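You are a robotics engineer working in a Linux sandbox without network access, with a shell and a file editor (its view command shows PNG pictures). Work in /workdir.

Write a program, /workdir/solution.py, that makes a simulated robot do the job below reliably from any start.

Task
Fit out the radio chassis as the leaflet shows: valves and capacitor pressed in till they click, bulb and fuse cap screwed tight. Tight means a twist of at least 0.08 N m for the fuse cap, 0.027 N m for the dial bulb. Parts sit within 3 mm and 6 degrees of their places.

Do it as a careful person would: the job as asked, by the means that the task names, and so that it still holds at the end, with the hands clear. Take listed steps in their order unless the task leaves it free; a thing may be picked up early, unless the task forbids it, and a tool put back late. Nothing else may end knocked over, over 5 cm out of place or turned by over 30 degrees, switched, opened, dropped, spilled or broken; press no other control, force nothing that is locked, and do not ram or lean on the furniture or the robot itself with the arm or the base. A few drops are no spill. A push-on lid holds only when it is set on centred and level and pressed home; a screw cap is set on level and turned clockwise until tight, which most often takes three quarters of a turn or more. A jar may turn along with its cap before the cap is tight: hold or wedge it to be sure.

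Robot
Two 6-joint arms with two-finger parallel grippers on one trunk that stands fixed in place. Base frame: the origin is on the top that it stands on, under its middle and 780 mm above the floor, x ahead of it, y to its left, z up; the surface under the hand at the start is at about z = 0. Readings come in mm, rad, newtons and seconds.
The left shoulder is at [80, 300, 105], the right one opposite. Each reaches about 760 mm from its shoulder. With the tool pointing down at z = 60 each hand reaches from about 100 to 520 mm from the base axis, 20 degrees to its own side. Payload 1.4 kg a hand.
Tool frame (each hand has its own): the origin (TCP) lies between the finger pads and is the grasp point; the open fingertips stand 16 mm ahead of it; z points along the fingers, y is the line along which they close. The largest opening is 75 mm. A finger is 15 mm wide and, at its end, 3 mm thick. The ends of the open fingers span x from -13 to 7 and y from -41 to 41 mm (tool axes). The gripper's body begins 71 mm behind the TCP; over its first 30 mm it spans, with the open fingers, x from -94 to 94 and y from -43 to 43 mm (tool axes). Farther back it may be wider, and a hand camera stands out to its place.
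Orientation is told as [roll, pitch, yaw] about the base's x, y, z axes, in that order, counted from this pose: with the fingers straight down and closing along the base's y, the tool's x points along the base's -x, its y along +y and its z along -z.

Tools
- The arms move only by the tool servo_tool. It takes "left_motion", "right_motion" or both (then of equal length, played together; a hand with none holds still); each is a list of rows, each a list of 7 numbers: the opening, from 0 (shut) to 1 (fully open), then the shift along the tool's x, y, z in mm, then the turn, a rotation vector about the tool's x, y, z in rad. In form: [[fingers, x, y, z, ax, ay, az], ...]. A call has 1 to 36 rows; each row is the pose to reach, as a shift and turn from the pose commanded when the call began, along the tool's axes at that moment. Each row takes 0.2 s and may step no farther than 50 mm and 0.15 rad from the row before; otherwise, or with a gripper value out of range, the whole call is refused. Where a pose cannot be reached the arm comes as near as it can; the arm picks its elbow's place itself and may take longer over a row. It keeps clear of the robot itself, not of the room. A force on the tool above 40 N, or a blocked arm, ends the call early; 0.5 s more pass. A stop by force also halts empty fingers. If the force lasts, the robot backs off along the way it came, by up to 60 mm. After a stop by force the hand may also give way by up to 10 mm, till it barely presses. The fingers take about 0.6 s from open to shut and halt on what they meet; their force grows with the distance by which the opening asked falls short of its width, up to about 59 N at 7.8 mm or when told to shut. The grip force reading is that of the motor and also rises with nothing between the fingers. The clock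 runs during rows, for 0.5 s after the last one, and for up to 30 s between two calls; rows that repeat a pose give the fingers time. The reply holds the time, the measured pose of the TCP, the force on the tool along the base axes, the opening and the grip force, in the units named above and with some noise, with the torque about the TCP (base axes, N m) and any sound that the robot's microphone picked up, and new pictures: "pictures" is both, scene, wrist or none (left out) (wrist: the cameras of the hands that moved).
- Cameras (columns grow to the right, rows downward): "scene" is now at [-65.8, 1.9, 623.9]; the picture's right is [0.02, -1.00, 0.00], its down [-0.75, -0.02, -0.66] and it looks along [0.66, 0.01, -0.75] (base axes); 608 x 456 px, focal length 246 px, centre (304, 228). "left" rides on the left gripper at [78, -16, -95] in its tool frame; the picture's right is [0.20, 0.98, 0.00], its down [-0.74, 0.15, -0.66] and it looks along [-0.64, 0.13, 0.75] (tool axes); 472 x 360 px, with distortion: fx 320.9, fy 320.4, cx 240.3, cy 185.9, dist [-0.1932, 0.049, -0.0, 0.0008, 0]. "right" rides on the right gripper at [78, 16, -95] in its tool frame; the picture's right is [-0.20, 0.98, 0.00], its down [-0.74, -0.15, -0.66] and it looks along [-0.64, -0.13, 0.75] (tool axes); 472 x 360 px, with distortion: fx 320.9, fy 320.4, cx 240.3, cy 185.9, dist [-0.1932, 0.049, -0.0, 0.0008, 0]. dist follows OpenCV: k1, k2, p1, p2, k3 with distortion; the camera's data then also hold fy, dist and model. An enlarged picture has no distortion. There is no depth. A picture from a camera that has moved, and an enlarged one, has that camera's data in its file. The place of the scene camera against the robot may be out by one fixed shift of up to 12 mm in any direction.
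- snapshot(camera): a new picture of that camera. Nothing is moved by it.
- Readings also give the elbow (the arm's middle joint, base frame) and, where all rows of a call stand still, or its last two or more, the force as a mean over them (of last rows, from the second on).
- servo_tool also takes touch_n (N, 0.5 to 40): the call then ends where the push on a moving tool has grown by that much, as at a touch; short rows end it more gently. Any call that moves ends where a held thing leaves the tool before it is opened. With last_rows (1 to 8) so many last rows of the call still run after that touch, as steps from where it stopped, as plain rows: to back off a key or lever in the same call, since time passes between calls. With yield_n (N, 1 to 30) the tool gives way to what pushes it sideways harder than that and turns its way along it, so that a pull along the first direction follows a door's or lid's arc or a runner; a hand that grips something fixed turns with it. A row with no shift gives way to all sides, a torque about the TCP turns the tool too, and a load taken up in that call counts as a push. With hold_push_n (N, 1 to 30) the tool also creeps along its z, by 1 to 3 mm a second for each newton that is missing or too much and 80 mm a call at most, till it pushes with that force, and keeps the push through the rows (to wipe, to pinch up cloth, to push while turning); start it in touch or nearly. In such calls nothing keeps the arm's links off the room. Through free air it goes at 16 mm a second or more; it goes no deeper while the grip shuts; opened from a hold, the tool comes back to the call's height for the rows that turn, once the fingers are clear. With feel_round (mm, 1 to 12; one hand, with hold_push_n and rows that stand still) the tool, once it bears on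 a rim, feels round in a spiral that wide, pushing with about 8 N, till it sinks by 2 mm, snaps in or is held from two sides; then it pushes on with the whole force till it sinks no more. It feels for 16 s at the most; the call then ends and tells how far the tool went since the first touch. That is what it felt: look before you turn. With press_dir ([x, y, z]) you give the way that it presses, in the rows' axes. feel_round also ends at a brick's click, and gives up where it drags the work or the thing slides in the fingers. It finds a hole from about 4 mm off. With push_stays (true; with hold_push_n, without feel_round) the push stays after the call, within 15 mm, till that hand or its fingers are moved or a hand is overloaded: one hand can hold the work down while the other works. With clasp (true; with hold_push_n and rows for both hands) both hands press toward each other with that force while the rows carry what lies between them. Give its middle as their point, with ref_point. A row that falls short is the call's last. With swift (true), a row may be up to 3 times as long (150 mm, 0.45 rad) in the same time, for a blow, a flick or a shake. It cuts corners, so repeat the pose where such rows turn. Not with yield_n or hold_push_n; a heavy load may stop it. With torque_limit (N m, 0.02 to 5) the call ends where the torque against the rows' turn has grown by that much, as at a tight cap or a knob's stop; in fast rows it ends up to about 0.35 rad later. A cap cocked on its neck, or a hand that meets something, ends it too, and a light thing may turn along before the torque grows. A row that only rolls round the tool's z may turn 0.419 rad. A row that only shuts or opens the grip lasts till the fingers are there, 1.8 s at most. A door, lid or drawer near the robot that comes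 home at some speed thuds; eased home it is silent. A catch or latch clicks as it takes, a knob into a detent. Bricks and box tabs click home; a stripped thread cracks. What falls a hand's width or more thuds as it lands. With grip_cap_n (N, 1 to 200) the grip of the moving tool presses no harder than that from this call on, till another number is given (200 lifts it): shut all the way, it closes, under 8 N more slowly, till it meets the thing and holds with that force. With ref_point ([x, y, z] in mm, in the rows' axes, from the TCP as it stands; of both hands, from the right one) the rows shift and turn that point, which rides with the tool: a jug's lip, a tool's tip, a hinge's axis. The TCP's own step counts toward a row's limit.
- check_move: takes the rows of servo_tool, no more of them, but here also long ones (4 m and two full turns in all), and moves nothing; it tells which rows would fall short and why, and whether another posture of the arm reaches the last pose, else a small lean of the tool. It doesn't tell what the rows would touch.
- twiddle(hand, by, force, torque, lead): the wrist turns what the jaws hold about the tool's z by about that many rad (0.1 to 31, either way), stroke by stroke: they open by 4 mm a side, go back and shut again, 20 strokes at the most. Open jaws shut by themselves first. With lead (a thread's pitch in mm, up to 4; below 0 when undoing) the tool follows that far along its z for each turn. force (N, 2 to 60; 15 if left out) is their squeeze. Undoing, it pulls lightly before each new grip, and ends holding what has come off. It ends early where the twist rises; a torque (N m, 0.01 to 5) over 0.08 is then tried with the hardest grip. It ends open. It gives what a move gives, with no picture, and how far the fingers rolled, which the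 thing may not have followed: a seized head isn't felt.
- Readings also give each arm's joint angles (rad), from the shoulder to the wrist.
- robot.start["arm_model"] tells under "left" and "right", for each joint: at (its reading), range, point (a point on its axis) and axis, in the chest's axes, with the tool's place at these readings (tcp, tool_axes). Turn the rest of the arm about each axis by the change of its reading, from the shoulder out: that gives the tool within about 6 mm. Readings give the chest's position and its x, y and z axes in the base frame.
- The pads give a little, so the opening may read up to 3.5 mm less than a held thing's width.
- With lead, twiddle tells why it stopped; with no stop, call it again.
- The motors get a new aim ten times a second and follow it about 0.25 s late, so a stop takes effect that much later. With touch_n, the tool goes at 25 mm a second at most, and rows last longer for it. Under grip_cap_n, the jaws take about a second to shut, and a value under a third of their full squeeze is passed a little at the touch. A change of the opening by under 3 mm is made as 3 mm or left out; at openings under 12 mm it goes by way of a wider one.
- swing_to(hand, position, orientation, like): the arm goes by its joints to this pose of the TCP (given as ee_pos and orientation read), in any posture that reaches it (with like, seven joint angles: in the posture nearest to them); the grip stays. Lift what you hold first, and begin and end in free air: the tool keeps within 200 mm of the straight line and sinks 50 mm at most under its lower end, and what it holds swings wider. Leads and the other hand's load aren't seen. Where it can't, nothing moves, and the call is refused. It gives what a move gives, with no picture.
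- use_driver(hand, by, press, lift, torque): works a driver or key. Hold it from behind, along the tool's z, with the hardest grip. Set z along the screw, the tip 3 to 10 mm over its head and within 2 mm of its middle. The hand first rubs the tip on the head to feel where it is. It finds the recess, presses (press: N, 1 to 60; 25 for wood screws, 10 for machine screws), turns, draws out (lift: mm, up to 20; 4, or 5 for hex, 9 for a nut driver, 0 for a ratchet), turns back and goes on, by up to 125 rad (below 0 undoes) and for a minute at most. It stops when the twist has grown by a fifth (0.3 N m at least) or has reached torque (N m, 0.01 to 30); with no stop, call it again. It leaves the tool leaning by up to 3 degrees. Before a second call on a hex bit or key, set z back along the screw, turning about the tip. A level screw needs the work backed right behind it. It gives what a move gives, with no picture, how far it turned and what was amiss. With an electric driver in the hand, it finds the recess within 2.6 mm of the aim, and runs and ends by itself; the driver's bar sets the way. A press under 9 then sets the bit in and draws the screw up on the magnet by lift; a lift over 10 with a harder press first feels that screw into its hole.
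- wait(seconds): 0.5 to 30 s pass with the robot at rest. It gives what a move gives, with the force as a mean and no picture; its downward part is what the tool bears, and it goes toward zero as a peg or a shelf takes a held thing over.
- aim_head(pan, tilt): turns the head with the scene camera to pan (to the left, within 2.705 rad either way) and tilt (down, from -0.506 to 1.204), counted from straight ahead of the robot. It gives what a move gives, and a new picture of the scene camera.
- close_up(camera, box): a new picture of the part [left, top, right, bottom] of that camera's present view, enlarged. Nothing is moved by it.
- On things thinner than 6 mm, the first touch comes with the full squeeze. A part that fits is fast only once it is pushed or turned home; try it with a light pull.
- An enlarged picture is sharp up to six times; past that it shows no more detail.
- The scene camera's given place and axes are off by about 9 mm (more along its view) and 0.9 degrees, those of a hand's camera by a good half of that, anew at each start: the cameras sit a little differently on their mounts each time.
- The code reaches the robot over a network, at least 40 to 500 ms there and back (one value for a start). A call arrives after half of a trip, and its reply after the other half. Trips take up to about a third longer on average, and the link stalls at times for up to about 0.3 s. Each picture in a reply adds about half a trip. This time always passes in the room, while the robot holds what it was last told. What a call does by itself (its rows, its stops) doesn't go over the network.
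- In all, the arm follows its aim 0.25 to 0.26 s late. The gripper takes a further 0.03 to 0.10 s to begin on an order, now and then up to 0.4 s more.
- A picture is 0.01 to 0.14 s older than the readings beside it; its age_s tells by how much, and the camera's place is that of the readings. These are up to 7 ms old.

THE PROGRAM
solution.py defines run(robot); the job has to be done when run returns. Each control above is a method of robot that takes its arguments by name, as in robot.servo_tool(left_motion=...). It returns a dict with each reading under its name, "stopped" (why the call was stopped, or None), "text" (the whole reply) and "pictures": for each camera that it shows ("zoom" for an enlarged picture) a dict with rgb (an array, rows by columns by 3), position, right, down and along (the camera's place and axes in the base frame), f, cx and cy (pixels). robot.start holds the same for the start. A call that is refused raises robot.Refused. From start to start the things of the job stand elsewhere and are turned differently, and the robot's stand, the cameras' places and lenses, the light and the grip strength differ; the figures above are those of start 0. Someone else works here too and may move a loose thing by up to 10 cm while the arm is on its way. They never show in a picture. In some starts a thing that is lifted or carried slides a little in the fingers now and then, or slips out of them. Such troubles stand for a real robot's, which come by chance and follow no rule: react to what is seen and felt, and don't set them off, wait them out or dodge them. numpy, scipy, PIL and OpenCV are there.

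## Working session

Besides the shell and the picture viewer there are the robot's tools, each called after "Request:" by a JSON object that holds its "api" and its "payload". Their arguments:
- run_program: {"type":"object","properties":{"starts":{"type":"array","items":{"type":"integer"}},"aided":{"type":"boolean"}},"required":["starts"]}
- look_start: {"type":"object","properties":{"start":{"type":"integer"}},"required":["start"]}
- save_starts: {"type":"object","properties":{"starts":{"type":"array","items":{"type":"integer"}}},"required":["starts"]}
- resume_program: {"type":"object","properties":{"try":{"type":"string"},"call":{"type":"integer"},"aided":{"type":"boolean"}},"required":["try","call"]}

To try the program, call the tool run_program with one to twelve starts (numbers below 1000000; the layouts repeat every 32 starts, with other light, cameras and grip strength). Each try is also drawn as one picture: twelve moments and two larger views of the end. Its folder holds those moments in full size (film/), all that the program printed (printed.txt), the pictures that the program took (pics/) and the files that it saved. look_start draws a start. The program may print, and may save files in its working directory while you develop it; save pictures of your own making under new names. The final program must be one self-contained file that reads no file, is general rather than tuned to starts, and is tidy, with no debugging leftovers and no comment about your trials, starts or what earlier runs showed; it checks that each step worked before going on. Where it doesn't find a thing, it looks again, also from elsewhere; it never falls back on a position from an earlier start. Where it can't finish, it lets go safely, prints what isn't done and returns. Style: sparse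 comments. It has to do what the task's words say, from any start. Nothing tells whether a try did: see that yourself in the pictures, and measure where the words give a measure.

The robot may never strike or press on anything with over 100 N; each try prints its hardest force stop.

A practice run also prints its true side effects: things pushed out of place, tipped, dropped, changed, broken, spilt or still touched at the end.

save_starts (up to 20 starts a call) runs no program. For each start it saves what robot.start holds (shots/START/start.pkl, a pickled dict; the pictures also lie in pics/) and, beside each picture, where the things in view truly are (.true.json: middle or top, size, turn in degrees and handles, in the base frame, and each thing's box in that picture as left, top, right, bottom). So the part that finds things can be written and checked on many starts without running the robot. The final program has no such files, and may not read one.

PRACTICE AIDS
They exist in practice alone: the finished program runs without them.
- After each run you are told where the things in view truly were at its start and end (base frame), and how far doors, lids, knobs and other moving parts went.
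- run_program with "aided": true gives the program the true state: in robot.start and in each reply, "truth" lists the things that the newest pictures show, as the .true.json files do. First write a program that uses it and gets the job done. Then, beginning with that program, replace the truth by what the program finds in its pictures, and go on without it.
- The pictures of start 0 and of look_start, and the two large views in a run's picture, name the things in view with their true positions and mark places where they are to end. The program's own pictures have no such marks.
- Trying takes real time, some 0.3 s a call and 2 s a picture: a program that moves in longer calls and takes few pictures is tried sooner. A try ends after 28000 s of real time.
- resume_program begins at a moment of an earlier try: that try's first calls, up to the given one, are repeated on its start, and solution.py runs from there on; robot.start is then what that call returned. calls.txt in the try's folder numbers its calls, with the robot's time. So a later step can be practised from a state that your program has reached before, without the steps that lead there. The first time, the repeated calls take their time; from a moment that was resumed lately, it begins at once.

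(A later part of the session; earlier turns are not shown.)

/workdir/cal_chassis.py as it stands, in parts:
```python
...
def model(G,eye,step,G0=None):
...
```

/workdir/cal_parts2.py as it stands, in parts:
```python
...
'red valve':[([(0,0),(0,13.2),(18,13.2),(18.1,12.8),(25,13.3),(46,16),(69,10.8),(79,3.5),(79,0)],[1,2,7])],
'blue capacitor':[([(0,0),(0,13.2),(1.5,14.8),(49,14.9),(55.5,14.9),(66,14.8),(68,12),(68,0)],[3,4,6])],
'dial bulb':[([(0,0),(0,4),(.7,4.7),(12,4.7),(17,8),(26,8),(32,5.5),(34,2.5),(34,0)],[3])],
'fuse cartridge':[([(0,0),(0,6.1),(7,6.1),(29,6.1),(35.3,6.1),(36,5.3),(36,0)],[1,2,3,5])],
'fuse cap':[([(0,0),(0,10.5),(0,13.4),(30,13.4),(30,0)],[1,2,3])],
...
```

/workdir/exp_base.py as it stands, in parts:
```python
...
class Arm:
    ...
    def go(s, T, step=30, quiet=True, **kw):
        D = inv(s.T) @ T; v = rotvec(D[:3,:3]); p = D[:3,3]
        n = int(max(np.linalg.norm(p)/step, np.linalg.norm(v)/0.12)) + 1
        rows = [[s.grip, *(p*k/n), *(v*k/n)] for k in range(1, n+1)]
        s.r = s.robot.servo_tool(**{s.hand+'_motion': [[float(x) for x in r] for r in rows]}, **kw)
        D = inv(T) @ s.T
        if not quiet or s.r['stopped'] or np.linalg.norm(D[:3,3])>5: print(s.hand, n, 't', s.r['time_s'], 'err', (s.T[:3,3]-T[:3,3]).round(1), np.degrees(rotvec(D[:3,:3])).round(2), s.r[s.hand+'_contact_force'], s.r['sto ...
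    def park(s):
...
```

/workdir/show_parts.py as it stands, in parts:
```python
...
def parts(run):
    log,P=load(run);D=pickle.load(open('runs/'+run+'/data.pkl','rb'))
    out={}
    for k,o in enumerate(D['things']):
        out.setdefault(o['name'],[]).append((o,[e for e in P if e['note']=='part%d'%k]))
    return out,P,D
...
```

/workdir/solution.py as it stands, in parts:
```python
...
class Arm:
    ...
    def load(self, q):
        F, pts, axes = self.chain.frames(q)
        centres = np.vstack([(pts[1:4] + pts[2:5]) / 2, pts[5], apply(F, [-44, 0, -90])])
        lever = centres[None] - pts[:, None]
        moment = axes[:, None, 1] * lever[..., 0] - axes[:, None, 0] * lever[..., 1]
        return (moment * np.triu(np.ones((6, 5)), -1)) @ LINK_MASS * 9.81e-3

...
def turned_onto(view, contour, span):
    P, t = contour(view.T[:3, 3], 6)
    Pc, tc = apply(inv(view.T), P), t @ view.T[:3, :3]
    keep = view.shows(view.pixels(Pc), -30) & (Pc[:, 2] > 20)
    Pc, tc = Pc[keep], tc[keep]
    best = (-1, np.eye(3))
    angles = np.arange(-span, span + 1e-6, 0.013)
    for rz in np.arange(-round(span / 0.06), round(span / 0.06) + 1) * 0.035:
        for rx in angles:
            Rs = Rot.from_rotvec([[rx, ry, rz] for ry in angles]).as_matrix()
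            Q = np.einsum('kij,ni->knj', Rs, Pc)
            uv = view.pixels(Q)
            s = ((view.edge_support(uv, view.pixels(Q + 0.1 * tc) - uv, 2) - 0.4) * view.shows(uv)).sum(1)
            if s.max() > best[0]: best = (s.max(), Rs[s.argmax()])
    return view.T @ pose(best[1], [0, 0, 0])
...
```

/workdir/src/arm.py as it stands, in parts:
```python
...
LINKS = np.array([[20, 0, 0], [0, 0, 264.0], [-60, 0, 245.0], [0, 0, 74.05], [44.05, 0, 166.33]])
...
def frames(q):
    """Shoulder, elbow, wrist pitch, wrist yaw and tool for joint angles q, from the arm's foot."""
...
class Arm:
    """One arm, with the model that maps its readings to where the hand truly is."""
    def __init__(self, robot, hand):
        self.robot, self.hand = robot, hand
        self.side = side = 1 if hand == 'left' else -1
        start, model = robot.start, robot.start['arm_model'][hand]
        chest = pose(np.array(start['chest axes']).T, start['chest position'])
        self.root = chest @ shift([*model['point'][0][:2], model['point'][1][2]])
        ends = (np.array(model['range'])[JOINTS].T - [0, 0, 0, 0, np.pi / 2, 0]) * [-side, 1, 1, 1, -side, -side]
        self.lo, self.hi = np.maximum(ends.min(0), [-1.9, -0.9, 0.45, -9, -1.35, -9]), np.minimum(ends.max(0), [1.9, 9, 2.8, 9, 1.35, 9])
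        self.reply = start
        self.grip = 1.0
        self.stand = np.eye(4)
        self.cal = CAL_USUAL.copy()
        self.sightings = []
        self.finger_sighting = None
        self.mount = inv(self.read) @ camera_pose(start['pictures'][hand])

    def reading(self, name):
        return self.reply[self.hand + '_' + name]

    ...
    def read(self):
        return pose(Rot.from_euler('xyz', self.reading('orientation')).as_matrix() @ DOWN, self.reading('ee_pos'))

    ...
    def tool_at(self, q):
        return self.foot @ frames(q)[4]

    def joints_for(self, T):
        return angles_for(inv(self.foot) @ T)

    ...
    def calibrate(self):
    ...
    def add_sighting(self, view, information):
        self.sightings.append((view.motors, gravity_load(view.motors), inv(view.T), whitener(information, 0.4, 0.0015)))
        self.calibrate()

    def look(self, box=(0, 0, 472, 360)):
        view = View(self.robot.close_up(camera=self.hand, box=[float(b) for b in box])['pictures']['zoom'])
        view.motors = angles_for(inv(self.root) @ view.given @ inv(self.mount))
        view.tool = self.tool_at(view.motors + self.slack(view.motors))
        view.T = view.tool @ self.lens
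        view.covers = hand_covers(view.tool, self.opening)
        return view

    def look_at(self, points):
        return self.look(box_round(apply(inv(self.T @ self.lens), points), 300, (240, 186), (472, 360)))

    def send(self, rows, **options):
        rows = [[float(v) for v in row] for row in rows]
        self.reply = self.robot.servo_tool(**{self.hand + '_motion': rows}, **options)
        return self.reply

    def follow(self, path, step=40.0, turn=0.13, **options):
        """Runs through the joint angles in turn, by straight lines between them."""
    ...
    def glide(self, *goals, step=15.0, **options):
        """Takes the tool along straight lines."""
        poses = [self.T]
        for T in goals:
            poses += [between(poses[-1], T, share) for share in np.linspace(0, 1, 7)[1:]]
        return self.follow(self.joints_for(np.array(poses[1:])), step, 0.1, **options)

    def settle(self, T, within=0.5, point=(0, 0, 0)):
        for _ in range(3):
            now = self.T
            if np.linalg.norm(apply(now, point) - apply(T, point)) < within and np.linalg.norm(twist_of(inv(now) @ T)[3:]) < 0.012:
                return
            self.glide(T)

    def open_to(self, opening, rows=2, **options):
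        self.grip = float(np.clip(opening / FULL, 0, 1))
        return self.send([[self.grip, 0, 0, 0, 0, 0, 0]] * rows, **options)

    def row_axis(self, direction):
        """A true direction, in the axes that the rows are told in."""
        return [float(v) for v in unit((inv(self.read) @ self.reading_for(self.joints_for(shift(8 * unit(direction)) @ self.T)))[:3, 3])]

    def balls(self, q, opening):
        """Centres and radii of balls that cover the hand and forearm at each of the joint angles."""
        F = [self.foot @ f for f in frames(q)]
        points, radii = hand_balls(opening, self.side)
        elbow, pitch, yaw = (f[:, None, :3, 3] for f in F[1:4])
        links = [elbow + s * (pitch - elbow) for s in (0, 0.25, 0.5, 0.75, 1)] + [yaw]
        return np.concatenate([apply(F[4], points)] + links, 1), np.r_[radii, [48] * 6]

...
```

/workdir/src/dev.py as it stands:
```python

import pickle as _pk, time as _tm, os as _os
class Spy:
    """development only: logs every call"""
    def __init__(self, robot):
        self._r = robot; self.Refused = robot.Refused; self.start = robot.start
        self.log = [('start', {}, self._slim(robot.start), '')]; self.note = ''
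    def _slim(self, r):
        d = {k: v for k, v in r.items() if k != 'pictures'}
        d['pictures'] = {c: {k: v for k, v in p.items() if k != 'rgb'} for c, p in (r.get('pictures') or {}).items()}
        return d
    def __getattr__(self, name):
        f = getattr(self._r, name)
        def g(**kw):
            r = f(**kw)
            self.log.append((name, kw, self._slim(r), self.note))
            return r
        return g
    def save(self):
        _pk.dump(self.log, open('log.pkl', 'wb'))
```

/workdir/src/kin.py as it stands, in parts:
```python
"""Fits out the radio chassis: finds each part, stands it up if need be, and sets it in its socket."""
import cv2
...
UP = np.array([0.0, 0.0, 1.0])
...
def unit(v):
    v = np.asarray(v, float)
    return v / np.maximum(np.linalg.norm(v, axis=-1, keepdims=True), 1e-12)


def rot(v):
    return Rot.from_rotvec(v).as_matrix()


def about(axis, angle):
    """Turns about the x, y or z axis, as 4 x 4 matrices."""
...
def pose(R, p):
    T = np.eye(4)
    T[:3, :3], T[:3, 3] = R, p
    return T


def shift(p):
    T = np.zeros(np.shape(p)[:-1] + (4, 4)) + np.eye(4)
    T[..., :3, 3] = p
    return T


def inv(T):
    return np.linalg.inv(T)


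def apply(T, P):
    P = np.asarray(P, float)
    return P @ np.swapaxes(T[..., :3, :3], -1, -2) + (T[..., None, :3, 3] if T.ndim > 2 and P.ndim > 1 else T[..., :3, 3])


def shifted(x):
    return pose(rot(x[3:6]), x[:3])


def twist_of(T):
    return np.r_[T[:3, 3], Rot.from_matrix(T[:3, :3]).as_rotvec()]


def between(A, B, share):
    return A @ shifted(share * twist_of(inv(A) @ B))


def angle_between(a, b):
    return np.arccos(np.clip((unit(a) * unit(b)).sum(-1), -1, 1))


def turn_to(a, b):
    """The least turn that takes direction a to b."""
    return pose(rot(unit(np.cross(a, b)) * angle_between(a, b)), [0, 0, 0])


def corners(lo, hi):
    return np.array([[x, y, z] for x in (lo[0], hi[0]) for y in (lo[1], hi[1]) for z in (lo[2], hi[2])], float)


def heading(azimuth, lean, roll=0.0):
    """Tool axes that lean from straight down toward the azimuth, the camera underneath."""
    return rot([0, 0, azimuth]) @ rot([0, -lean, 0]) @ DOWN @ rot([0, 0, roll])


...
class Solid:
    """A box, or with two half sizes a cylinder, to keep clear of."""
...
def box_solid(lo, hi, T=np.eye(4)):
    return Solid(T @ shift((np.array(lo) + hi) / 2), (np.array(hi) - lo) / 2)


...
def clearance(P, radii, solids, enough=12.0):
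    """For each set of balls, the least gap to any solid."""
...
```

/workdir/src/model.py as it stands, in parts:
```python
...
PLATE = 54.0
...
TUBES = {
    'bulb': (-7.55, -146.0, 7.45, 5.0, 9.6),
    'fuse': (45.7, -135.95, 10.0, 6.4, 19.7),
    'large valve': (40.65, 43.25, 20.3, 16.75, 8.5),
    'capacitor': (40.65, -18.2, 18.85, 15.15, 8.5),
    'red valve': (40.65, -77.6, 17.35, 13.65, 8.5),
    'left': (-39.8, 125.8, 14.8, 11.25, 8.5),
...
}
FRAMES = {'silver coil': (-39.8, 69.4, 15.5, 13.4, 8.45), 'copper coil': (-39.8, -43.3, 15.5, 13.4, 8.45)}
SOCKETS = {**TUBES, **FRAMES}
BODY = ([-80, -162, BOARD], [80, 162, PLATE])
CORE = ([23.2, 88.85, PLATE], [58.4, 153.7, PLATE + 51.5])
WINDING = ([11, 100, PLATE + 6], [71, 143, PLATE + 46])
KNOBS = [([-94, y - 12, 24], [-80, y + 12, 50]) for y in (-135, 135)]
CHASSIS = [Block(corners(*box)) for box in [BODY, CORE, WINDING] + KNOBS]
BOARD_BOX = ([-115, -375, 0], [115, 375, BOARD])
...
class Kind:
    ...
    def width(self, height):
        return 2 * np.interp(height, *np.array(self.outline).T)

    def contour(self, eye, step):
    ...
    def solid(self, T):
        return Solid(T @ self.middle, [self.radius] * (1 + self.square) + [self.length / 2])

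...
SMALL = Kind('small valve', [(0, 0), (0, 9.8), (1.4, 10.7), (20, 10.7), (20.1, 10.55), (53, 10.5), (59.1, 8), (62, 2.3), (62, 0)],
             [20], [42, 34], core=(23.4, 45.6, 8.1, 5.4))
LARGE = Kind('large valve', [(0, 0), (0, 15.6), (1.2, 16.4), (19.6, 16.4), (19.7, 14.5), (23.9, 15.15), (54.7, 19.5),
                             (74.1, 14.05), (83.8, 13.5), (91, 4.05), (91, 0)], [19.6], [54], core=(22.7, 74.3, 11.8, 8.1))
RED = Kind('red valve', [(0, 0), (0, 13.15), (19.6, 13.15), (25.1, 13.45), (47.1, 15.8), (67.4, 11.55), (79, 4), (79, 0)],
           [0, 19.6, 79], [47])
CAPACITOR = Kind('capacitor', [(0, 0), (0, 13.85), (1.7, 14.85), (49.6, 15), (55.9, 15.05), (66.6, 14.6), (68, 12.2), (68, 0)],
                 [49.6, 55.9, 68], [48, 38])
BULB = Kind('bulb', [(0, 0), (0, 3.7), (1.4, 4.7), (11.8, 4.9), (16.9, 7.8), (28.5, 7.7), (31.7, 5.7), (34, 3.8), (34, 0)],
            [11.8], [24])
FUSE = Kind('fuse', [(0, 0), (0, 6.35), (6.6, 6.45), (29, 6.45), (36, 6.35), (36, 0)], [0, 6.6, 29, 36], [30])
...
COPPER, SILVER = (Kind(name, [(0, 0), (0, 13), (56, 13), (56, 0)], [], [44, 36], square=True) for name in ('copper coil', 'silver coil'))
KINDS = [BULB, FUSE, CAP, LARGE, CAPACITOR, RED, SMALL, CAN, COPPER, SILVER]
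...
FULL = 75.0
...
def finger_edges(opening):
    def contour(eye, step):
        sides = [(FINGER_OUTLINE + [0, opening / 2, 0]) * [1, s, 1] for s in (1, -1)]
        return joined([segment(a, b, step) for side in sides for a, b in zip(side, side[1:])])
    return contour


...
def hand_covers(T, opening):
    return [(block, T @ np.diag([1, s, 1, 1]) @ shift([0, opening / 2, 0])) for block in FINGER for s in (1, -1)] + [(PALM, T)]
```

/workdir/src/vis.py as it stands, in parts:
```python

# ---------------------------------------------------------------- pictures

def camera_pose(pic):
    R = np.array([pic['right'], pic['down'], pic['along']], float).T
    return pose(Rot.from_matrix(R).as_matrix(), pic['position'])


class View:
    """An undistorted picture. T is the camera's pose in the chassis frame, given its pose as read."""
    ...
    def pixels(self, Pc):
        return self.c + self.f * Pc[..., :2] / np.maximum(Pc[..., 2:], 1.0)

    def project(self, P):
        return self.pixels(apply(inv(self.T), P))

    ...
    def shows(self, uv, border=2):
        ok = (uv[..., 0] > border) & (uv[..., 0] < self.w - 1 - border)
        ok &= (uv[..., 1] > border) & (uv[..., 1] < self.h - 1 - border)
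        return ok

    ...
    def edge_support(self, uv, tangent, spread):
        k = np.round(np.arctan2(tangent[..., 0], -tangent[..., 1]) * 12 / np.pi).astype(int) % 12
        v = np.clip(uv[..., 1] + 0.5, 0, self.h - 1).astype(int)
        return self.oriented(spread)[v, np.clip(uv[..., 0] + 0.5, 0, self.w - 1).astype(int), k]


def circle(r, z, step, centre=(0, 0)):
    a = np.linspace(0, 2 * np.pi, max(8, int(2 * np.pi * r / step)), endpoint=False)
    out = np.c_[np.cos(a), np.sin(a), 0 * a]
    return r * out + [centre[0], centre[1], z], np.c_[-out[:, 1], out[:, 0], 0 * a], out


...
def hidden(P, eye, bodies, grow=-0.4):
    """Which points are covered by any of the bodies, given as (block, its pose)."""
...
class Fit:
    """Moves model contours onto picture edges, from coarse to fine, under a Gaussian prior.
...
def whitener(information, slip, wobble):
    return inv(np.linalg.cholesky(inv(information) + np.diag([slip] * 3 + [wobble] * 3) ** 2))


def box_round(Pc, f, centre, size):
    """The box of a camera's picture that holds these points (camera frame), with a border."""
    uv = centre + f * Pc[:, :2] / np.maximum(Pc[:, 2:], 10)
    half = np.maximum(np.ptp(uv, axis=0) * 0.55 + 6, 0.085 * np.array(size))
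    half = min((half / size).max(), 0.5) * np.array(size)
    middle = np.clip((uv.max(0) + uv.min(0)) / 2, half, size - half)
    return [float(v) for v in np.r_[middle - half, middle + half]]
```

```bash
cd /workdir && python3 - <<'E'
s=open('src/arm.py').read()
s=s.replace("""        self.mount = inv(self.read) @ camera_pose(start['pictures'][hand])
""","""        self.mount = inv(self.read) @ camera_pose(start['pictures'][hand])
        self.looks = 1
""").replace("""        view.motors = angles_for""","""        self.looks += 1
        if self.looks < 8:
            self.mount = between(self.mount, inv(self.read) @ view.given, 1 / self.looks)
        view.motors = angles_for""")
open('src/arm.py','w').write(s)
E
cat > src/plan.py <<'E'


# ---------------------------------------------------------------- planning

def hold_of(height, tilt, depth):
    """The part's pose in the hand: gripped at this height, the tool tilted off its axis, so far toward the tips."""
    return shift([0.5, 0, depth]) @ about(1, np.pi + tilt) @ shift([0, 0, -height])


def gaps(arm, q, opening, solids, held=None, enough=12.0):
    P, radii = arm.balls(q, opening)
    if held:
        centres, sizes = held[0].balls()
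        P, radii = np.concatenate([apply(arm.tool_at(q) @ held[1], centres), P], 1), np.r_[sizes, radii]
    gap = clearance(P, radii, solids, enough)
    shoulder, elbow = ((arm.foot @ f)[:, None, :3, 3] for f in frames(q)[:2])
    near, upper = P[:, :-6:3] - shoulder, unit(elbow - shoulder)
    along = np.clip((near * upper).sum(-1, keepdims=True), -100, LINKS[1, 2])
    return np.minimum(gap, (np.linalg.norm(near - along * upper, axis=-1) - radii[:-6:3]).min(1) - 60)


def route(arm, goal, solids, held=None):
    """Joint angles to pass on the way to the goal, or None."""
    start, opening = arm.q, max(arm.opening, 0 if held else arm.grip * FULL)
    ends = gaps(arm, np.array([start, goal]), opening, solids, held, 16)
    tips = arm.tool_at(np.array([start, goal]))[:, :3, 3]
    known = {}

    def free(a, b):
        key = (a.tobytes(), b.tobytes())
        if key not in known:
            q = np.linspace(a, b, int(np.abs((b - a) * [1, 1, 1, 0.7, 0.5, 0.3]).max() / 0.025) + 2)
            away = np.linalg.norm(arm.tool_at(q)[:, None, :3, 3] - tips, axis=-1)
            need = np.minimum(15, (np.minimum(ends, 4) - 1.5 + 0.15 * away).min(1))
            known[key] = np.all(gaps(arm, q, opening, solids, held, 16) >= need)
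        return known[key]

    def length(path):
        return np.linalg.norm(np.diff(path, axis=0) * [1, 1.5, 1, 0.5, 0.3, 0.2], axis=1).sum()

    def raised(q, up, back):
        return np.clip(q + [0, -up - 0.75 * back, back, 0, 0, 0], arm.lo + 0.1, arm.hi - 0.1) if up or back else q

    lifts = [(0, 0), (0.08, 0), (0.18, 0), (0.3, 0), (0.45, 0), (0.15, 0.25), (0.35, 0.35), (0.6, 0.5)]
    paths = sorted(([start, raised(start, *a), raised(goal, *b), goal] for a in lifts for b in lifts), key=length)
    rng = np.random.default_rng(0)
    for _ in range(60):
        a, b = (raised(q, *lifts[rng.integers(len(lifts))]) for q in (start, goal))
        middle = raised((a + b) / 2 + rng.normal(0, [0.3, 0.1, 0.2, 0.3, 0.3, 0.4]), 0.3, 0.2)
        paths.append([start, a, middle, b, goal])
    for path in paths:
        legs = list(zip(path, path[1:]))
        if all(free(a, b) for a, b in legs[:1] + legs[-1:] + legs[1:-1]):
            return path[1:]
    return None


def cost_of(arm, stations, solids):
    """For alternatives that each pass the stations (tool poses, opening), how awkward they are."""
    angles = [arm.joints_for(T) for T, _ in stations]
    room = np.min([arm.room(q) for q in angles], 0)
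    cost = np.where(room > 0.04, 3 * np.maximum(0, 1 - room / 0.3) ** 2 + 0.25 * np.abs(angles[0][:, 4:]).sum(1), np.inf)
    gap = np.full(len(cost), 12.0)
    for q, (_, opening) in zip(angles, stations):
        ok = np.isfinite(cost) & (gap > 0)
        if ok.any():
            gap[ok] = np.minimum(gap[ok], gaps(arm, q[ok], opening, solids))
    return np.where(gap > 0, cost + 4 * (1 - gap / 12) ** 2, np.inf)
E
cat > exp4.py <<'E'

def turned_onto(view, contour, span):
    P, t = contour(view.T[:3, 3], 6)
    Pc, tc = apply(inv(view.T), P), t @ view.T[:3, :3]
    keep = view.shows(view.pixels(Pc), -30) & (Pc[:, 2] > 20)
    Pc, tc = Pc[keep], tc[keep]
    best = (-1, np.eye(3))
    angles = np.arange(-span, span + 1e-6, 0.013)
    for rz in np.arange(-round(span / 0.06), round(span / 0.06) + 1) * 0.035:
        for rx in angles:
            Rs = Rot.from_rotvec([[rx, ry, rz] for ry in angles]).as_matrix()
            Q = np.einsum('kij,ni->knj', Rs, Pc)
            uv = view.pixels(Q)
            s = ((view.edge_support(uv, view.pixels(Q + 0.1 * tc) - uv, 2) - 0.4) * view.shows(uv)).sum(1)
            if s.max() > best[0]: best = (s.max(), Rs[s.argmax()])
    return view.T @ pose(best[1], [0, 0, 0])
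def seen(view, contour, T, bodies=()):
    def f(eye, step):
        P,t=contour(eye,step);keep=~hidden(apply(T,P),view.T[:3,3],list(view.covers)+list(bodies),0.5)
        return P[keep],t[keep]
    return f
def locate(views, widths, spread=(15,.05), contour=chassis_edges, bodies=()):
    T0=views[0].T
    f=Fit([(v,seen(v,contour,np.eye(4),bodies)) for v in views],lambda x:[inv(T0@shifted(x))]*len(views),lambda x:x/np.repeat(spread,3),np.zeros(6),widths,3.0)
    for v in views:v.T=T0@shifted(f.x)
    return f
def fit_part(kind,T,views,spread,widths,bodies=()):
    M=T@kind.middle
    def at(x): return shift(M[:3,3]+x[:3])@pose(rot(x[3:6])@M[:3,:3],[0,0,0])@inv(kind.middle)
    f=Fit([(v,seen(v,kind.contour,T,bodies)) for v in views],lambda x:[inv(v.T)@at(x) for v in views],lambda x:np.r_[x/spread,0 if kind.square else 1e3*x[3:6]@T[:3,2]],np.zeros(6),widths,1.5)
    f.T=at(f.x);return f
class Job:
    def __init__(self,robot):
        self.robot=robot;self.arms=[Arm(robot,'left'),Arm(robot,'right')];self.parts=[];self.n=0
    def scene(self,P):
        pic=self.pic
        V=View(self.robot.close_up(camera='scene',box=box_round(apply(inv(self.Tc),P),pic['f'],(pic['cx'],pic['cy']),(608,456)))['pictures']['zoom']);V.T=self.Tc
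        V.covers=sum([hand_covers(A.T,A.opening) for A in self.arms],[])
        return V
    def solids(self,arm,skip=None):
        S=[box_solid(*b) for b in [BODY,CORE,WINDING,BOARD_BOX,([-900,-900,-50],[900,900,0])]+KNOBS]
        S+=[Solid(shift([x,y,PLATE+h/2]),[o,h/2] if n in TUBES else [o,o,h/2]) for n,(x,y,o,i,h) in SOCKETS.items()]
        S+=[box_solid([0,-215,0],[60,215,330],shift([115,0,0])@about(1,0.6))]
        S+=[Solid(arm.stand@shift([0,0,300]),[55,300])]
        S+=[s for A in self.arms if A is not arm for s in A.solids()]
        return S+[p['kind'].solid(p['T']) for p in self.parts if p is not skip]
    def bodies(self,skip=None):
        return [(b,np.eye(4)) for b in CHASSIS]+[(p['kind'].block,p['T']) for p in self.parts if p is not skip]
    def go(self,A,T,held=None,skip=None):
        path=route(A,A.joints_for(T),self.solids(A,skip),held)
        assert path is not None,'no route'
        ok=A.follow(path)
        if not ok: print('STOPPED',A.reply['stopped'])
    def park(self,A):
        self.go(A,A.stand@pose(heading(A.side*0.35,0.75),[280,A.side*380,320]))
    def setup(self):
        robot=self.robot
        for A in self.arms:
            A.follow(A.joints_for(np.array([pose(heading(0,0.4),[380,A.side*300,220]),pose(heading(A.side*0.35,0.75),[280,A.side*380,320])])))
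        self.pic=pic=robot.aim_head(pan=0.0,tilt=0.9)['pictures']['scene']
        cy=[o['centre'][1] for o in robot.start['truth'] if o['name']=='radio chassis'][0]
        self.W=W=shift([-390,-cy,0]);self.Tc=W@camera_pose(pic)
        for A in self.arms:A.stand=W
        v=self.scene(corners([-130,-380,0],[130,380,100]));v.T=turned_onto(v,chassis_edges,0.04);locate([v],[4,3,2,1]);self.Tc=v.T
        vs=[self.scene(corners([-80,y-85,54],[80,y+85,64])) for y in (-85,85)]
        f=locate(vs,[2,1,.5,.5]);self.Tc=vs[0].T
        for A in self.arms:
            s=A.side;views=[]
            for k,(x,y,z,az,tilt,roll) in enumerate([(-70,90,210,-0.6,0.4,0),(-100,30,180,0,0.3,0),(-40,120,180,-1.2,0.3,0),(-40,90,185,-0.6,0.3,0.9),(-60,40,180,-0.6,0.35,-0.9),(-60,30,170,-0.6,0.65,0)]):
                q=A.joints_for(pose(heading(s*az,tilt,s*roll),[x,s*y-cy*.3,z]))
                if A.room(q)<.03:continue
                A.follow([q]);v=A.look();views.append(v)
                if k<2: v.T=turned_onto(v,chassis_edges,0.15 if k==0 else .05);v.covers=hand_covers(v.T@inv(A.lens),75)
                f=locate([v],[5,4,3,2,1.5,1,.6]);A.add_sighting(v,f.information)
            L0=A.lens;views=views[-3:]+[A.look((60,90,420,340))]
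            f=Fit([(v,finger_edges(A.opening)) for v in views],lambda x:[inv(L0@shifted(x))]*len(views),lambda x:x/np.repeat([3,.008],3),np.zeros(6),[2,1.5,1,.6,.4])
            A.finger_sighting=(inv(L0@shifted(f.x)),whitener(f.information,.15,.001));A.calibrate()
            print(A.hand,'fingers',round(f.score,2),f.x[:3],'cal',A.cal[:3],np.degrees(A.cal[3:12]),A.cal[18:21])
            self.park(A)
    def truth(self):
        things={}
        for l in self.robot.log:
            for o in l[2].get('truth') or []: things[tuple(o['centre'])]=o
        names={'dial bulb':BULB,'fuse cartridge':FUSE,'blue capacitor':CAPACITOR,**{k.name:k for k in KINDS}}
        for o in things.values():
            if o['name'] not in names:continue
            kind=names[o['name']];c=apply(self.W,o['centre'])-[1,0,1.5];y=np.radians(o['yaw']);cz=np.cos(np.radians(o['tilt']))
            if o['tilt']<20: Ts=[shift(c)@about(2,a)@inv(kind.middle) for a in (np.arange(0,1.57,.15) if kind.square else [0])]
            else: Ts=[shift(c)@about(2,a)@about(1,np.radians(o['tilt']))@inv(kind.middle) for a in np.arange(0,6.28,.13)]
            v=self.scene(c+corners([-50]*3,[50]*3))
            def sc(T):
                P,tt=kind.contour(apply(inv(T),v.T[:3,3]),2);uv=v.project(apply(T,P));return v.edge_support(uv,v.project(apply(T,P+.1*tt))-uv,5).mean()
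            f=max((fit_part(kind,T,[v],np.r_[4,4,1.5,[.02 if o['tilt']<20 else .1]*2,.2],[3,2,1,.6]) for T in sorted(Ts,key=sc)[-3:]),key=lambda f:f.score)
            self.parts.append(dict(kind=kind,T=f.T));print(kind.name,round(f.score,2),f.x[:3],f.T[:3,2])
    def draw(self,v,kind,T,tag):
        im=np.clip(v.rgb,0,255).astype(np.uint8).copy();P,_=kind.contour(apply(inv(T),v.T[:3,3]),2)
        for u in v.project(apply(T,P)):cv2.circle(im,tuple(np.round(u).astype(int).tolist()),0,(0,255,0),-1)
        self.n+=1;cv2.imwrite('d%03d_%s.png'%(self.n,tag),im[...,::-1])
    def tell(self,A,tag):
        r=A.reply;print('  [%s] t=%.1f stop=%s F=%s M=%s open=%.1f grip=%.1f T=%s'%(tag,r['time_s'],r['stopped'],A.reading('contact_force'),A.reading('torque'),A.opening,A.reading('gripper_force'),A.T[:3,3]),
            ' | '.join(l for l in r['text'].split('\n') if not l.startswith(('left_','right_','time_s','chest','head pan','truth')))[:700])
    def plan(self,p,seat,rise,tilts,arms=None):
        kind,X=p['kind'],p['T'];best=(np.inf,)
        spins=about(2,np.arange(0,6.28,np.pi/2 if kind.square else np.pi/12))
        for A in arms or self.arms:
            S=self.solids(A,p)
            for h in kind.grips:
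                for tilt in tilts:
                    for depth in ((6,) if X[2,2]>.7 and kind.length>40 else (6,10)):
                        H=hold_of(h,tilt,depth);w=kind.width(h)
                        pick=X@spins@inv(H);put=seat@spins@inv(H)
                        c1=cost_of(A,[(pick,w+14),(pick@shift([0,0,-25]),w+14),(pick@shift([0,0,-50]),w+14),(shift(30*UP)@pick,w)],S)
                        if not np.isfinite(c1.min()):continue
                        c2=cost_of(A,[(put,w+6),(put@shift([0,0,-30]),w+6),(shift(rise*UP)@put,w)],S)
                        c=c1.min()+c2.min()+abs(tilt-.3)*3
                        if c<best[0]:best=(c,A,H,pick[c1.argmin()],put[c2.argmin()],w,tilt,h)
        return best
    def pick(self,p,A,H,pick,w,force):
        kind=p['kind'];A.grip=min(1,(w+14)/FULL)
        self.go(A,pick@shift([0,0,-50]))
        v=A.look_at(apply(p['T'],corners(*kind.box)));up=p['T'][2,2]>.7
        f=fit_part(kind,p['T'],[v],np.r_[4,4,1,[.01 if up else .05]*2,.1],[3,2,1,.6],self.bodies(p));self.draw(v,kind,f.T,'pre')
        print('  pre',round(f.score,2),f.x[:3],np.degrees(f.x[3:]));pick=f.T@inv(p['T'])@pick;p['T']=f.T
        A.glide(pick@shift([0,0,-45]),pick);A.settle(pick);self.tell(A,'at')
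        A.open_to(0,1,grip_cap_n=force);self.tell(A,'shut');H=inv(A.T)@p['T']
        A.glide(shift(30*UP)@A.T);self.tell(A,'lifted')
        return self.in_hand(A,kind,H)
    def in_hand(self,A,kind,H):
        T=A.T@H;v=A.look_at(apply(T,corners(*kind.box)))
        f=fit_part(kind,T,[v],np.r_[2,2,2,[.05]*3],[2,1.5,1,.5]);H2=inv(v.tool)@f.T;self.draw(v,kind,f.T,'hand')
        print('  in hand',round(f.score,2),'foot moved',H2[:3,3]-H[:3,3],'axis',H2[:3,2],np.degrees(angle_between(H2[:3,2],H[:3,2])))
        return H2
    def over(self,p,A,H,put,seat,z):
        kind=p['kind']
        def goal(z):
            X=put@H;return shift(seat[:3,3]+z*UP)@turn_to(X[:3,2],UP)@shift(-X[:3,3])@put
        self.go(A,goal(z+25),(kind,H),p)
        v=A.look();T0=v.T;f=locate([v],[2,1.5,1,.6],(3,.01),bodies=self.bodies(p)[5:]+[(kind.block,A.T@H)]);print('  chassis',round(f.score,2),f.count,twist_of(inv(T0)@v.T)[:3]);A.add_sighting(v,f.information)
        H=self.in_hand(A,kind,H)
        A.glide(goal(z));A.settle(goal(z),.3,H[:3,3]);print('  over: off',(A.T@H)[:3,3]-seat[:3,3],(A.T@H)[:3,2])
        self.both(A,kind,H,'over')
        return H
    def both(self,A,kind,H,tag):
        T=A.T@H;P=apply(T,corners([-25,-25,-15],[25,25,kind.length]))
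        self.draw(A.look_at(P),kind,T,tag);self.draw(self.scene(P),kind,T,tag+'S')
    def push(self,A,H,force,feel=None,rows=3):
        o=dict(feel_round=feel) if feel else {}
        A.send([[A.grip,0,0,0,0,0,0]]*rows,hold_push_n=force,press_dir=A.row_axis(-UP),**o);self.tell(A,'push %s %s'%(force,feel));print('    foot',(A.T@H)[:3,3],(A.T@H)[:3,2])
    def release(self,p,A,H,w):
        p['T']=A.T@H
        A.open_to(w+8,3);self.tell(A,'open');A.glide(A.T@shift([0,0,-30]),shift(25*UP)@A.T@shift([0,0,-45]))
    def seat(self,name): return shift([*SOCKETS[name][:2],PLATE])
def run(robot):
    np.set_printoptions(precision=2,suppress=True,linewidth=200)
    robot=Spy(robot);J=Job(robot)
    try:
        J.setup();J.truth()
        for kind,name,force in ((LARGE,'large valve',30),(RED,'red valve',50),(FUSE,'fuse',20),(COPPER,'copper coil',30),(CAPACITOR,'capacitor',50),(SMALL,'left',50)):
          for p in [p for p in J.parts if p['kind'] is kind]:
            seat=J.seat(name);rim=SOCKETS[name][4]
            b=J.plan(p,seat,rim+28,np.radians([10,20,30,40] if p['T'][2,2]>.7 else [-60,-52,55,60,65]))
            if len(b)==1:print(kind.name,'no plan');continue
            c,A,H,pick,put,w,tilt,h=b;print(kind.name,A.hand,'cost %.1f tilt %.0f h %d'%(c,np.degrees(tilt),h),A.joints_for(pick),A.joints_for(put))
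            H=J.pick(p,A,H,pick,w,force);H=J.over(p,A,H,put,seat,rim+3)
            J.push(A,H,12,3);J.both(A,kind,H,'felt');J.push(A,H,30 if kind is not FUSE else 8,None,12);J.both(A,kind,H,'pushed');H=J.in_hand(A,kind,H)
            J.release(p,A,H,w);J.park(A)
            v=J.scene(apply(seat,corners([-25,-25,0],[25,25,kind.length])));f=fit_part(kind,seat,[v],np.r_[.5,.5,5,.05,.05,.05],[3,2,1,.5],J.bodies(p));print('  end',round(f.score,2),f.x[:3],np.degrees(f.x[3:]));J.draw(v,kind,f.T,'end')
            break
    finally: robot.save()
E
cat > build.sh <<'E'
#!/bin/sh
cd /workdir; cat src/kin.py src/vis.py src/model.py src/arm.py src/plan.py src/dev.py "$@" > solution.py; python3 -m py_compile solution.py
E
chmod +x build.sh; ./build.sh exp4.py; python3 -c "
import pickle;l=pickle.load(open('runs/006_start0/log.pkl','rb'));print(l[1][2]['text'])"
```

```text
time_s: 1.9
left_ee_pos: [380.9, 299.4, 222.6]
left_orientation: [-0.002, -0.407, 0.0]
left_contact_force: [3.2, 1.4, 2.6]
left_torque: [-0.01, 0.08, -0.01]
left_opening: 75.0
left_gripper_force: 0.0
left_joint angles: [0.002, 0.042, 0.0, 1.396, 1.297, 1.571, 0.002]
left_elbow: [90.9, 299.8, 369.1]
right_ee_pos: [397.5, -297.7, 131.0]
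right_orientation: [0.005, 0.0, -0.002]
right_contact_force: [-0.5, -0.8, -0.2]
right_torque: [0.02, -0.01, 0.0]
right_opening: 75.0
right_gripper_force: 0.0
right_joint angles: [0.003, 0.433, 0.0, 1.272, 1.436, 1.566, 0.005]
right_elbow: [190.8, -299.1, 345.0]
left joints allow a turn about the tool's z of: [2.094, -2.094]
chest position: [0.0, 0.1, 105.1]
chest axes: [[1.0, 0.0, 0.0], [0.0, 1.0, 0.0], [0.0, 0.0, 1.0]]
head pan, tilt: [0.021, 0.855]
```

Request:
{"api": "run_program", "payload": {"starts": [0,8], "aided": true}}

```text
start 0: the program ran to its end; ended at 250 s after 164 calls; force stops 0; side effects: none; picture: runs/007_start0/film.png
truly, at the start (base frame, mm): radio chassis middle [384.0, 20.0, 59.0], turned -90.0 degrees; screening can middle [390.0, 235.0, 44.0], turned -90.0 degrees; screening can middle [236.0, 249.0, 16.0], turned -88.0 degrees; screening can middle [359.0, -183.0, 44.0], turned -180.0 degrees; copper coil middle [283.0, -234.0, 37.0], turned -113.0 degrees; fuse cartridge middle [276.0, -110.0, 27.0], turned -15.0 degrees; small valve middle [259.0, 99.0, 11.0], turned 172.0 degrees; small valve middle [469.0, 380.0, 20.0], turned -137.0 degrees; small valve middle [496.0, 314.0, 20.0], turned 17.0 degrees; large valve middle [465.0, 235.0, 55.0], turned -90.0 degrees; red valve middle [465.0, -195.0, 49.0], turned -90.0 degrees; blue capacitor middle [397.0, -426.0, 15.0], turned 45.0 degrees; fuse cap middle [375.0, -305.0, 24.0], turned 109.0 degrees; dial bulb middle [416.0, -210.0, 17.0], turned 121.0 degrees; rechargeable battery middle [300.0, -440.0, 25.0], turned -71.0 degrees; number wheel middle [505.0, -470.0, 52.0], turned to 0.0 degrees (shut 0.0, open 270.0)
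truly, at the end (base frame, mm): radio chassis middle [384.0, 20.0, 59.0], turned -90.0 degrees; screening can middle [390.0, 235.0, 44.0], turned -90.0 degrees; screening can middle [236.0, 249.0, 16.0], turned -88.0 degrees; screening can middle [359.0, -183.0, 44.0], turned -180.0 degrees; silver coil middle [228.0, 437.0, 13.0], turned -37.0 degrees; copper coil middle [372.0, -24.0, 78.0], turned -89.0 degrees; fuse cartridge middle [436.0, -115.0, 79.0], turned 16.0 degrees; small valve middle [259.0, 99.0, 11.0], turned 172.0 degrees; small valve middle [469.0, 380.0, 20.0], turned -137.0 degrees; small valve middle [496.0, 314.0, 20.0], turned 17.0 degrees; large valve middle [430.0, 63.0, 103.0], turned -106.0 degrees; red valve middle [430.0, -57.0, 97.0], turned -75.0 degrees; blue capacitor middle [397.0, -426.0, 15.0], turned 45.0 degrees; fuse cap middle [375.0, -305.0, 24.0], turned 109.0 degrees; rechargeable battery middle [300.0, -440.0, 25.0], turned -71.0 degrees; battery middle [240.0, -440.0, 25.0], turned -48.0 degrees
truly, parts that move: number wheel turns from 0 (shut) to 270 (open) degrees: 0 at the start, 0 to 0 on the way, 0 at the end
4 -134.36   59.25] [-0.02 -0.01  1.  ]
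  [push 8 None] t=193.2 stop=None F=[-3.6, -2.0, 6.3] M=[0.04, -0.11, 0.02] open=12.2 grip=17.7 T=[  42.14 -136.37   97.64] right joints allow a turn about the tool's z of: [2.269, -1.92]
    foot [  46.57 -134.57   56.89] [-0.03 -0.01  1.  ]
  in hand 0.45 foot moved [-0.47  0.61  0.43] axis [-0.33 -0.01 -0.94] 1.3108301241090012
  [open] t=195.5 stop=None F=[-0.9, -0.3, 1.8] M=[0.01, -0.01, 0.01] open=21.2 grip=0.1 T=[  42.07 -137.09   94.3 ] right joints allow a turn about the tool's z of: [2.269, -1.92]
  end 0.6 [0.18 0.44 4.76] [-3.52 -0.22 -0.  ]
copper coil right cost 0.6 tilt 20 h 36 [ 0.32 -0.22  2.33  0.76  0.24  0.71] [0.77 0.4  1.45 1.04 0.24 0.75]
  pre 0.86 [ 2.54  0.86 -0.5 ] [0.17 0.74 0.47]
  [at] t=209.1 stop=None F=[-1.8, -1.5, -2.8] M=[0.04, -0.04, -0.01] open=40.1 grip=0.1 T=[-106.2  -254.28   46.57] right joints allow a turn about the tool's z of: [1.396, -2.967]
  [shut] t=210.5 stop=None F=[-0.2, -0.7, 0.2] M=[0.02, 0.0, 0.0] open=25.3 grip=27.2 T=[-106.3  -253.77   46.47] right joints allow a turn about the tool's z of: [1.396, -2.967]
  [lifted] t=212.2 stop=None F=[-0.1, -0.2, -2.9] M=[0.0, -0.03, -0.03] open=25.3 grip=27.0 T=[-105.6  -254.05   75.26] right joints allow a turn about the tool's z of: [1.396, -2.967]
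  in hand 0.84 foot moved [ 0.64  0.12 -1.  ] axis [-0.33  0.   -0.94] 0.5875985499424722
  chassis 0.81 620 [-0.16 -1.04 -1.22]
  in hand 0.87 foot moved [ 0.27 -0.01 -0.5 ] axis [-0.33  0.   -0.95] 0.29944524654513366
  over: off [ 0.92 -0.77 12.  ] [0. 0. 1.]
  [push 12 3] t=238.3 stop=None F=[1.1, -0.2, 10.3] M=[-0.09, 0.03, 0.02] open=25.3 grip=26.9 T=[-40.61 -44.27 100.47] right joints allow a turn about the tool's z of: [1.222, -2.793] | the right tool went since the first touch: [0.3, 0.2, -1.2]
    foot [-39.31 -44.03  60.17] [-0.03 -0.01  1.  ]
  [push 30 None] t=241.9 stop=None F=[0.9, -2.5, 22.0] M=[-0.19, -0.04, 0.04] open=25.5 grip=28.1 T=[-28.72 -43.35  77.04] right joints allow a turn about the tool's z of: [1.222, -2.793]
    foot [-24.68 -42.91  36.93] [-0.1  -0.02  0.99]
  in hand 0.58 foot moved [-3.04  0.27 -0.05] axis [-0.27  0.   -0.96] 3.5164362023710174
  [open] t=244.2 stop=None F=[1.4, -2.5, 9.9] M=[-0.14, -0.19, 0.02] open=34.3 grip=0.1 T=[-24.68 -41.15  72.22] right joints allow a turn about the tool's z of: [1.222, -2.793]
  end 0.49 [-0.01  0.17 -0.88] [-0.25  1.74  1.06]
capacitor no plan
small valve no plan
small valve no plan
small valve no plan

start 8: the program ran to its end; ended at 319 s after 160 calls; force stops 0; side effects: none; picture: runs/007_start8/film.png
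truly, at the start (base frame, mm): radio chassis middle [384.0, 20.0, 59.0], turned -90.0 degrees; screening can middle [390.0, 235.0, 44.0], turned -90.0 degrees; screening can middle [254.0, 266.0, 35.0], turned -127.0 degrees; screening can middle [360.0, -191.0, 44.0], turned 92.0 degrees; silver coil middle [357.0, 426.0, 28.0], turned -115.0 degrees; copper coil middle [485.0, -313.0, 37.0], turned -175.0 degrees; fuse cartridge middle [291.0, -196.0, 27.0], turned -75.0 degrees; small valve middle [258.0, 118.0, 15.0], turned 155.0 degrees; small valve middle [238.0, 365.0, 11.0], turned -160.0 degrees; small valve middle [311.0, 390.0, 19.0], turned 4.0 degrees; large valve middle [465.0, 235.0, 55.0], turned -90.0 degrees; red valve middle [465.0, -195.0, 49.0], turned -90.0 degrees; blue capacitor middle [449.0, -392.0, 15.0], turned -36.0 degrees; fuse cap middle [290.0, -330.0, 24.0], turned -78.0 degrees; rechargeable battery middle [300.0, -440.0, 25.0], turned -71.0 degrees; number wheel middle [505.0, -470.0, 52.0], turned to 0.0 degrees (shut 0.0, open 270.0)
truly, at the end (base frame, mm): radio chassis middle [384.0, 20.0, 59.0], turned -90.0 degrees; screening can middle [390.0, 235.0, 44.0], turned -90.0 degrees; screening can middle [254.0, 266.0, 35.0], turned -127.0 degrees; screening can middle [361.0, -191.0, 44.0], turned 92.0 degrees; silver coil middle [357.0, 426.0, 28.0], turned -115.0 degrees; copper coil middle [375.0, -22.0, 77.0], turned 0.0 degrees; fuse cartridge middle [437.0, -114.0, 85.0], turned -60.0 degrees; small valve middle [257.0, 118.0, 15.0], turned 157.0 degrees; small valve middle [238.0, 365.0, 11.0], turned -160.0 degrees; small valve middle [312.0, 390.0, 19.0], turned 4.0 degrees; large valve middle [431.0, 63.0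, 103.0], turned -105.0 degrees; red valve middle [431.0, -57.0, 97.0], turned -75.0 degrees; blue capacitor middle [449.0, -392.0, 15.0], turned -36.0 degrees; fuse cap middle [291.0, -330.0, 24.0], turned -78.0 degrees; rechargeable battery middle [300.0, -440.0, 25.0], turned -71.0 degrees; battery middle [240.0, -440.0, 25.0], turned -48.0 degrees
truly, parts that move: number wheel turns from 0 (shut) to 270 (open) degrees: 0 at the start, 0 to 0 on the way, 0 at the end
 61.38] [-0.04 -0.03  1.  ]
  in hand 0.6 foot moved [-0.63 -0.47  0.6 ] axis [-0.36 -0.   -0.93] 1.9298180022513038
  [open] t=259.1 stop=None F=[-1.5, 0.3, 2.1] M=[0.07, -0.02, 0.01] open=20.9 grip=0.1 T=[  38.81 -139.43   97.51] right joints allow a turn about the tool's z of: [2.094, -1.92]
  end 0.42 [0.07 0.31 0.19] [-1.92 -0.72  0.  ]
copper coil right cost 0.4 tilt 20 h 36 [-0.04  0.49  1.54  0.76 -0.03 -0.07] [0.78 0.4  1.45 1.04 0.23 0.75]
  pre 0.84 [ 0.33  3.38 -0.36] [-0.21  0.4   2.31]
  [at] t=276.1 stop=None F=[3.8, -0.3, 0.3] M=[-0.01, 0.05, 0.05] open=40.0 grip=0.0 T=[  94.78 -332.21   44.17] right joints allow a turn about the tool's z of: [2.269, -1.92]
  [shut] t=277.9 stop=None F=[0.4, 0.0, -0.6] M=[-0.03, 0.01, -0.02] open=25.5 grip=26.3 T=[  95.36 -331.8    45.2 ] right joints allow a turn about the tool's z of: [2.269, -1.92]
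  [lifted] t=279.9 stop=None F=[1.0, -0.5, -3.1] M=[0.0, -0.02, 0.01] open=25.5 grip=26.0 T=[  95.34 -332.55   72.65] right joints allow a turn about the tool's z of: [2.269, -1.92]
  in hand 0.85 foot moved [-2.39  0.45 -2.59] axis [-0.33  0.01 -0.94] 0.847594546576243
  chassis 0.79 612 [ 0.49 -0.56 -0.74]
  in hand 0.85 foot moved [ 0.09 -0.07  0.12] axis [-0.33  0.01 -0.94] 0.19746005476455253
  over: off [ 0.18 -0.01 12.36] [-0. -0.  1.]
  [push 12 3] t=302.0 stop=stopped in row 3 (right hand): it sank and bears again, or is held from two sides; the commanded pose is now the measured one F=[-1.1, -1.6, 1.4] M=[-0.01, 0.02, 0.02] open=25.5 grip=26.6 T=[-33.29 -42.42  88.55] right joints allow a turn about the tool's z of: [1.222, -2.967] | the right tool went since the first touch: [10.8, 0.8, -11.5] | stopped in row 3 (right hand): it sank and bears again, or is held from two sides; the commanded pose is now the measured one
    foot [-29.55 -42.27  51.12] [-0.03  0.    1.  ]
  [push 30 None] t=307.0 stop=None F=[-6.0, -4.1, 28.6] M=[-0.16, -0.05, -0.12] open=25.5 grip=27.0 T=[-30.45 -44.4   73.73] right joints allow a turn about the tool's z of: [1.222, -2.967]
    foot [-25.48 -44.47  36.44] [-0.07  0.01  1.  ]
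  in hand 0.49 foot moved [-1.07  0.75 -0.38] axis [-0.32 -0.02 -0.95] 1.4190513663470452
  [open] t=311.3 stop=None F=[-5.8, -1.3, 27.8] M=[-0.38, -0.1, -0.16] open=34.5 grip=0.1 T=[-30.48 -41.02  74.18] right joints allow a turn about the tool's z of: [1.222, -2.967]
  end 0.58 [ 0.13  0.72 -1.49] [-1.78  1.45 -0.14]
capacitor no plan
small valve no plan
small valve no plan
small valve no plan
```

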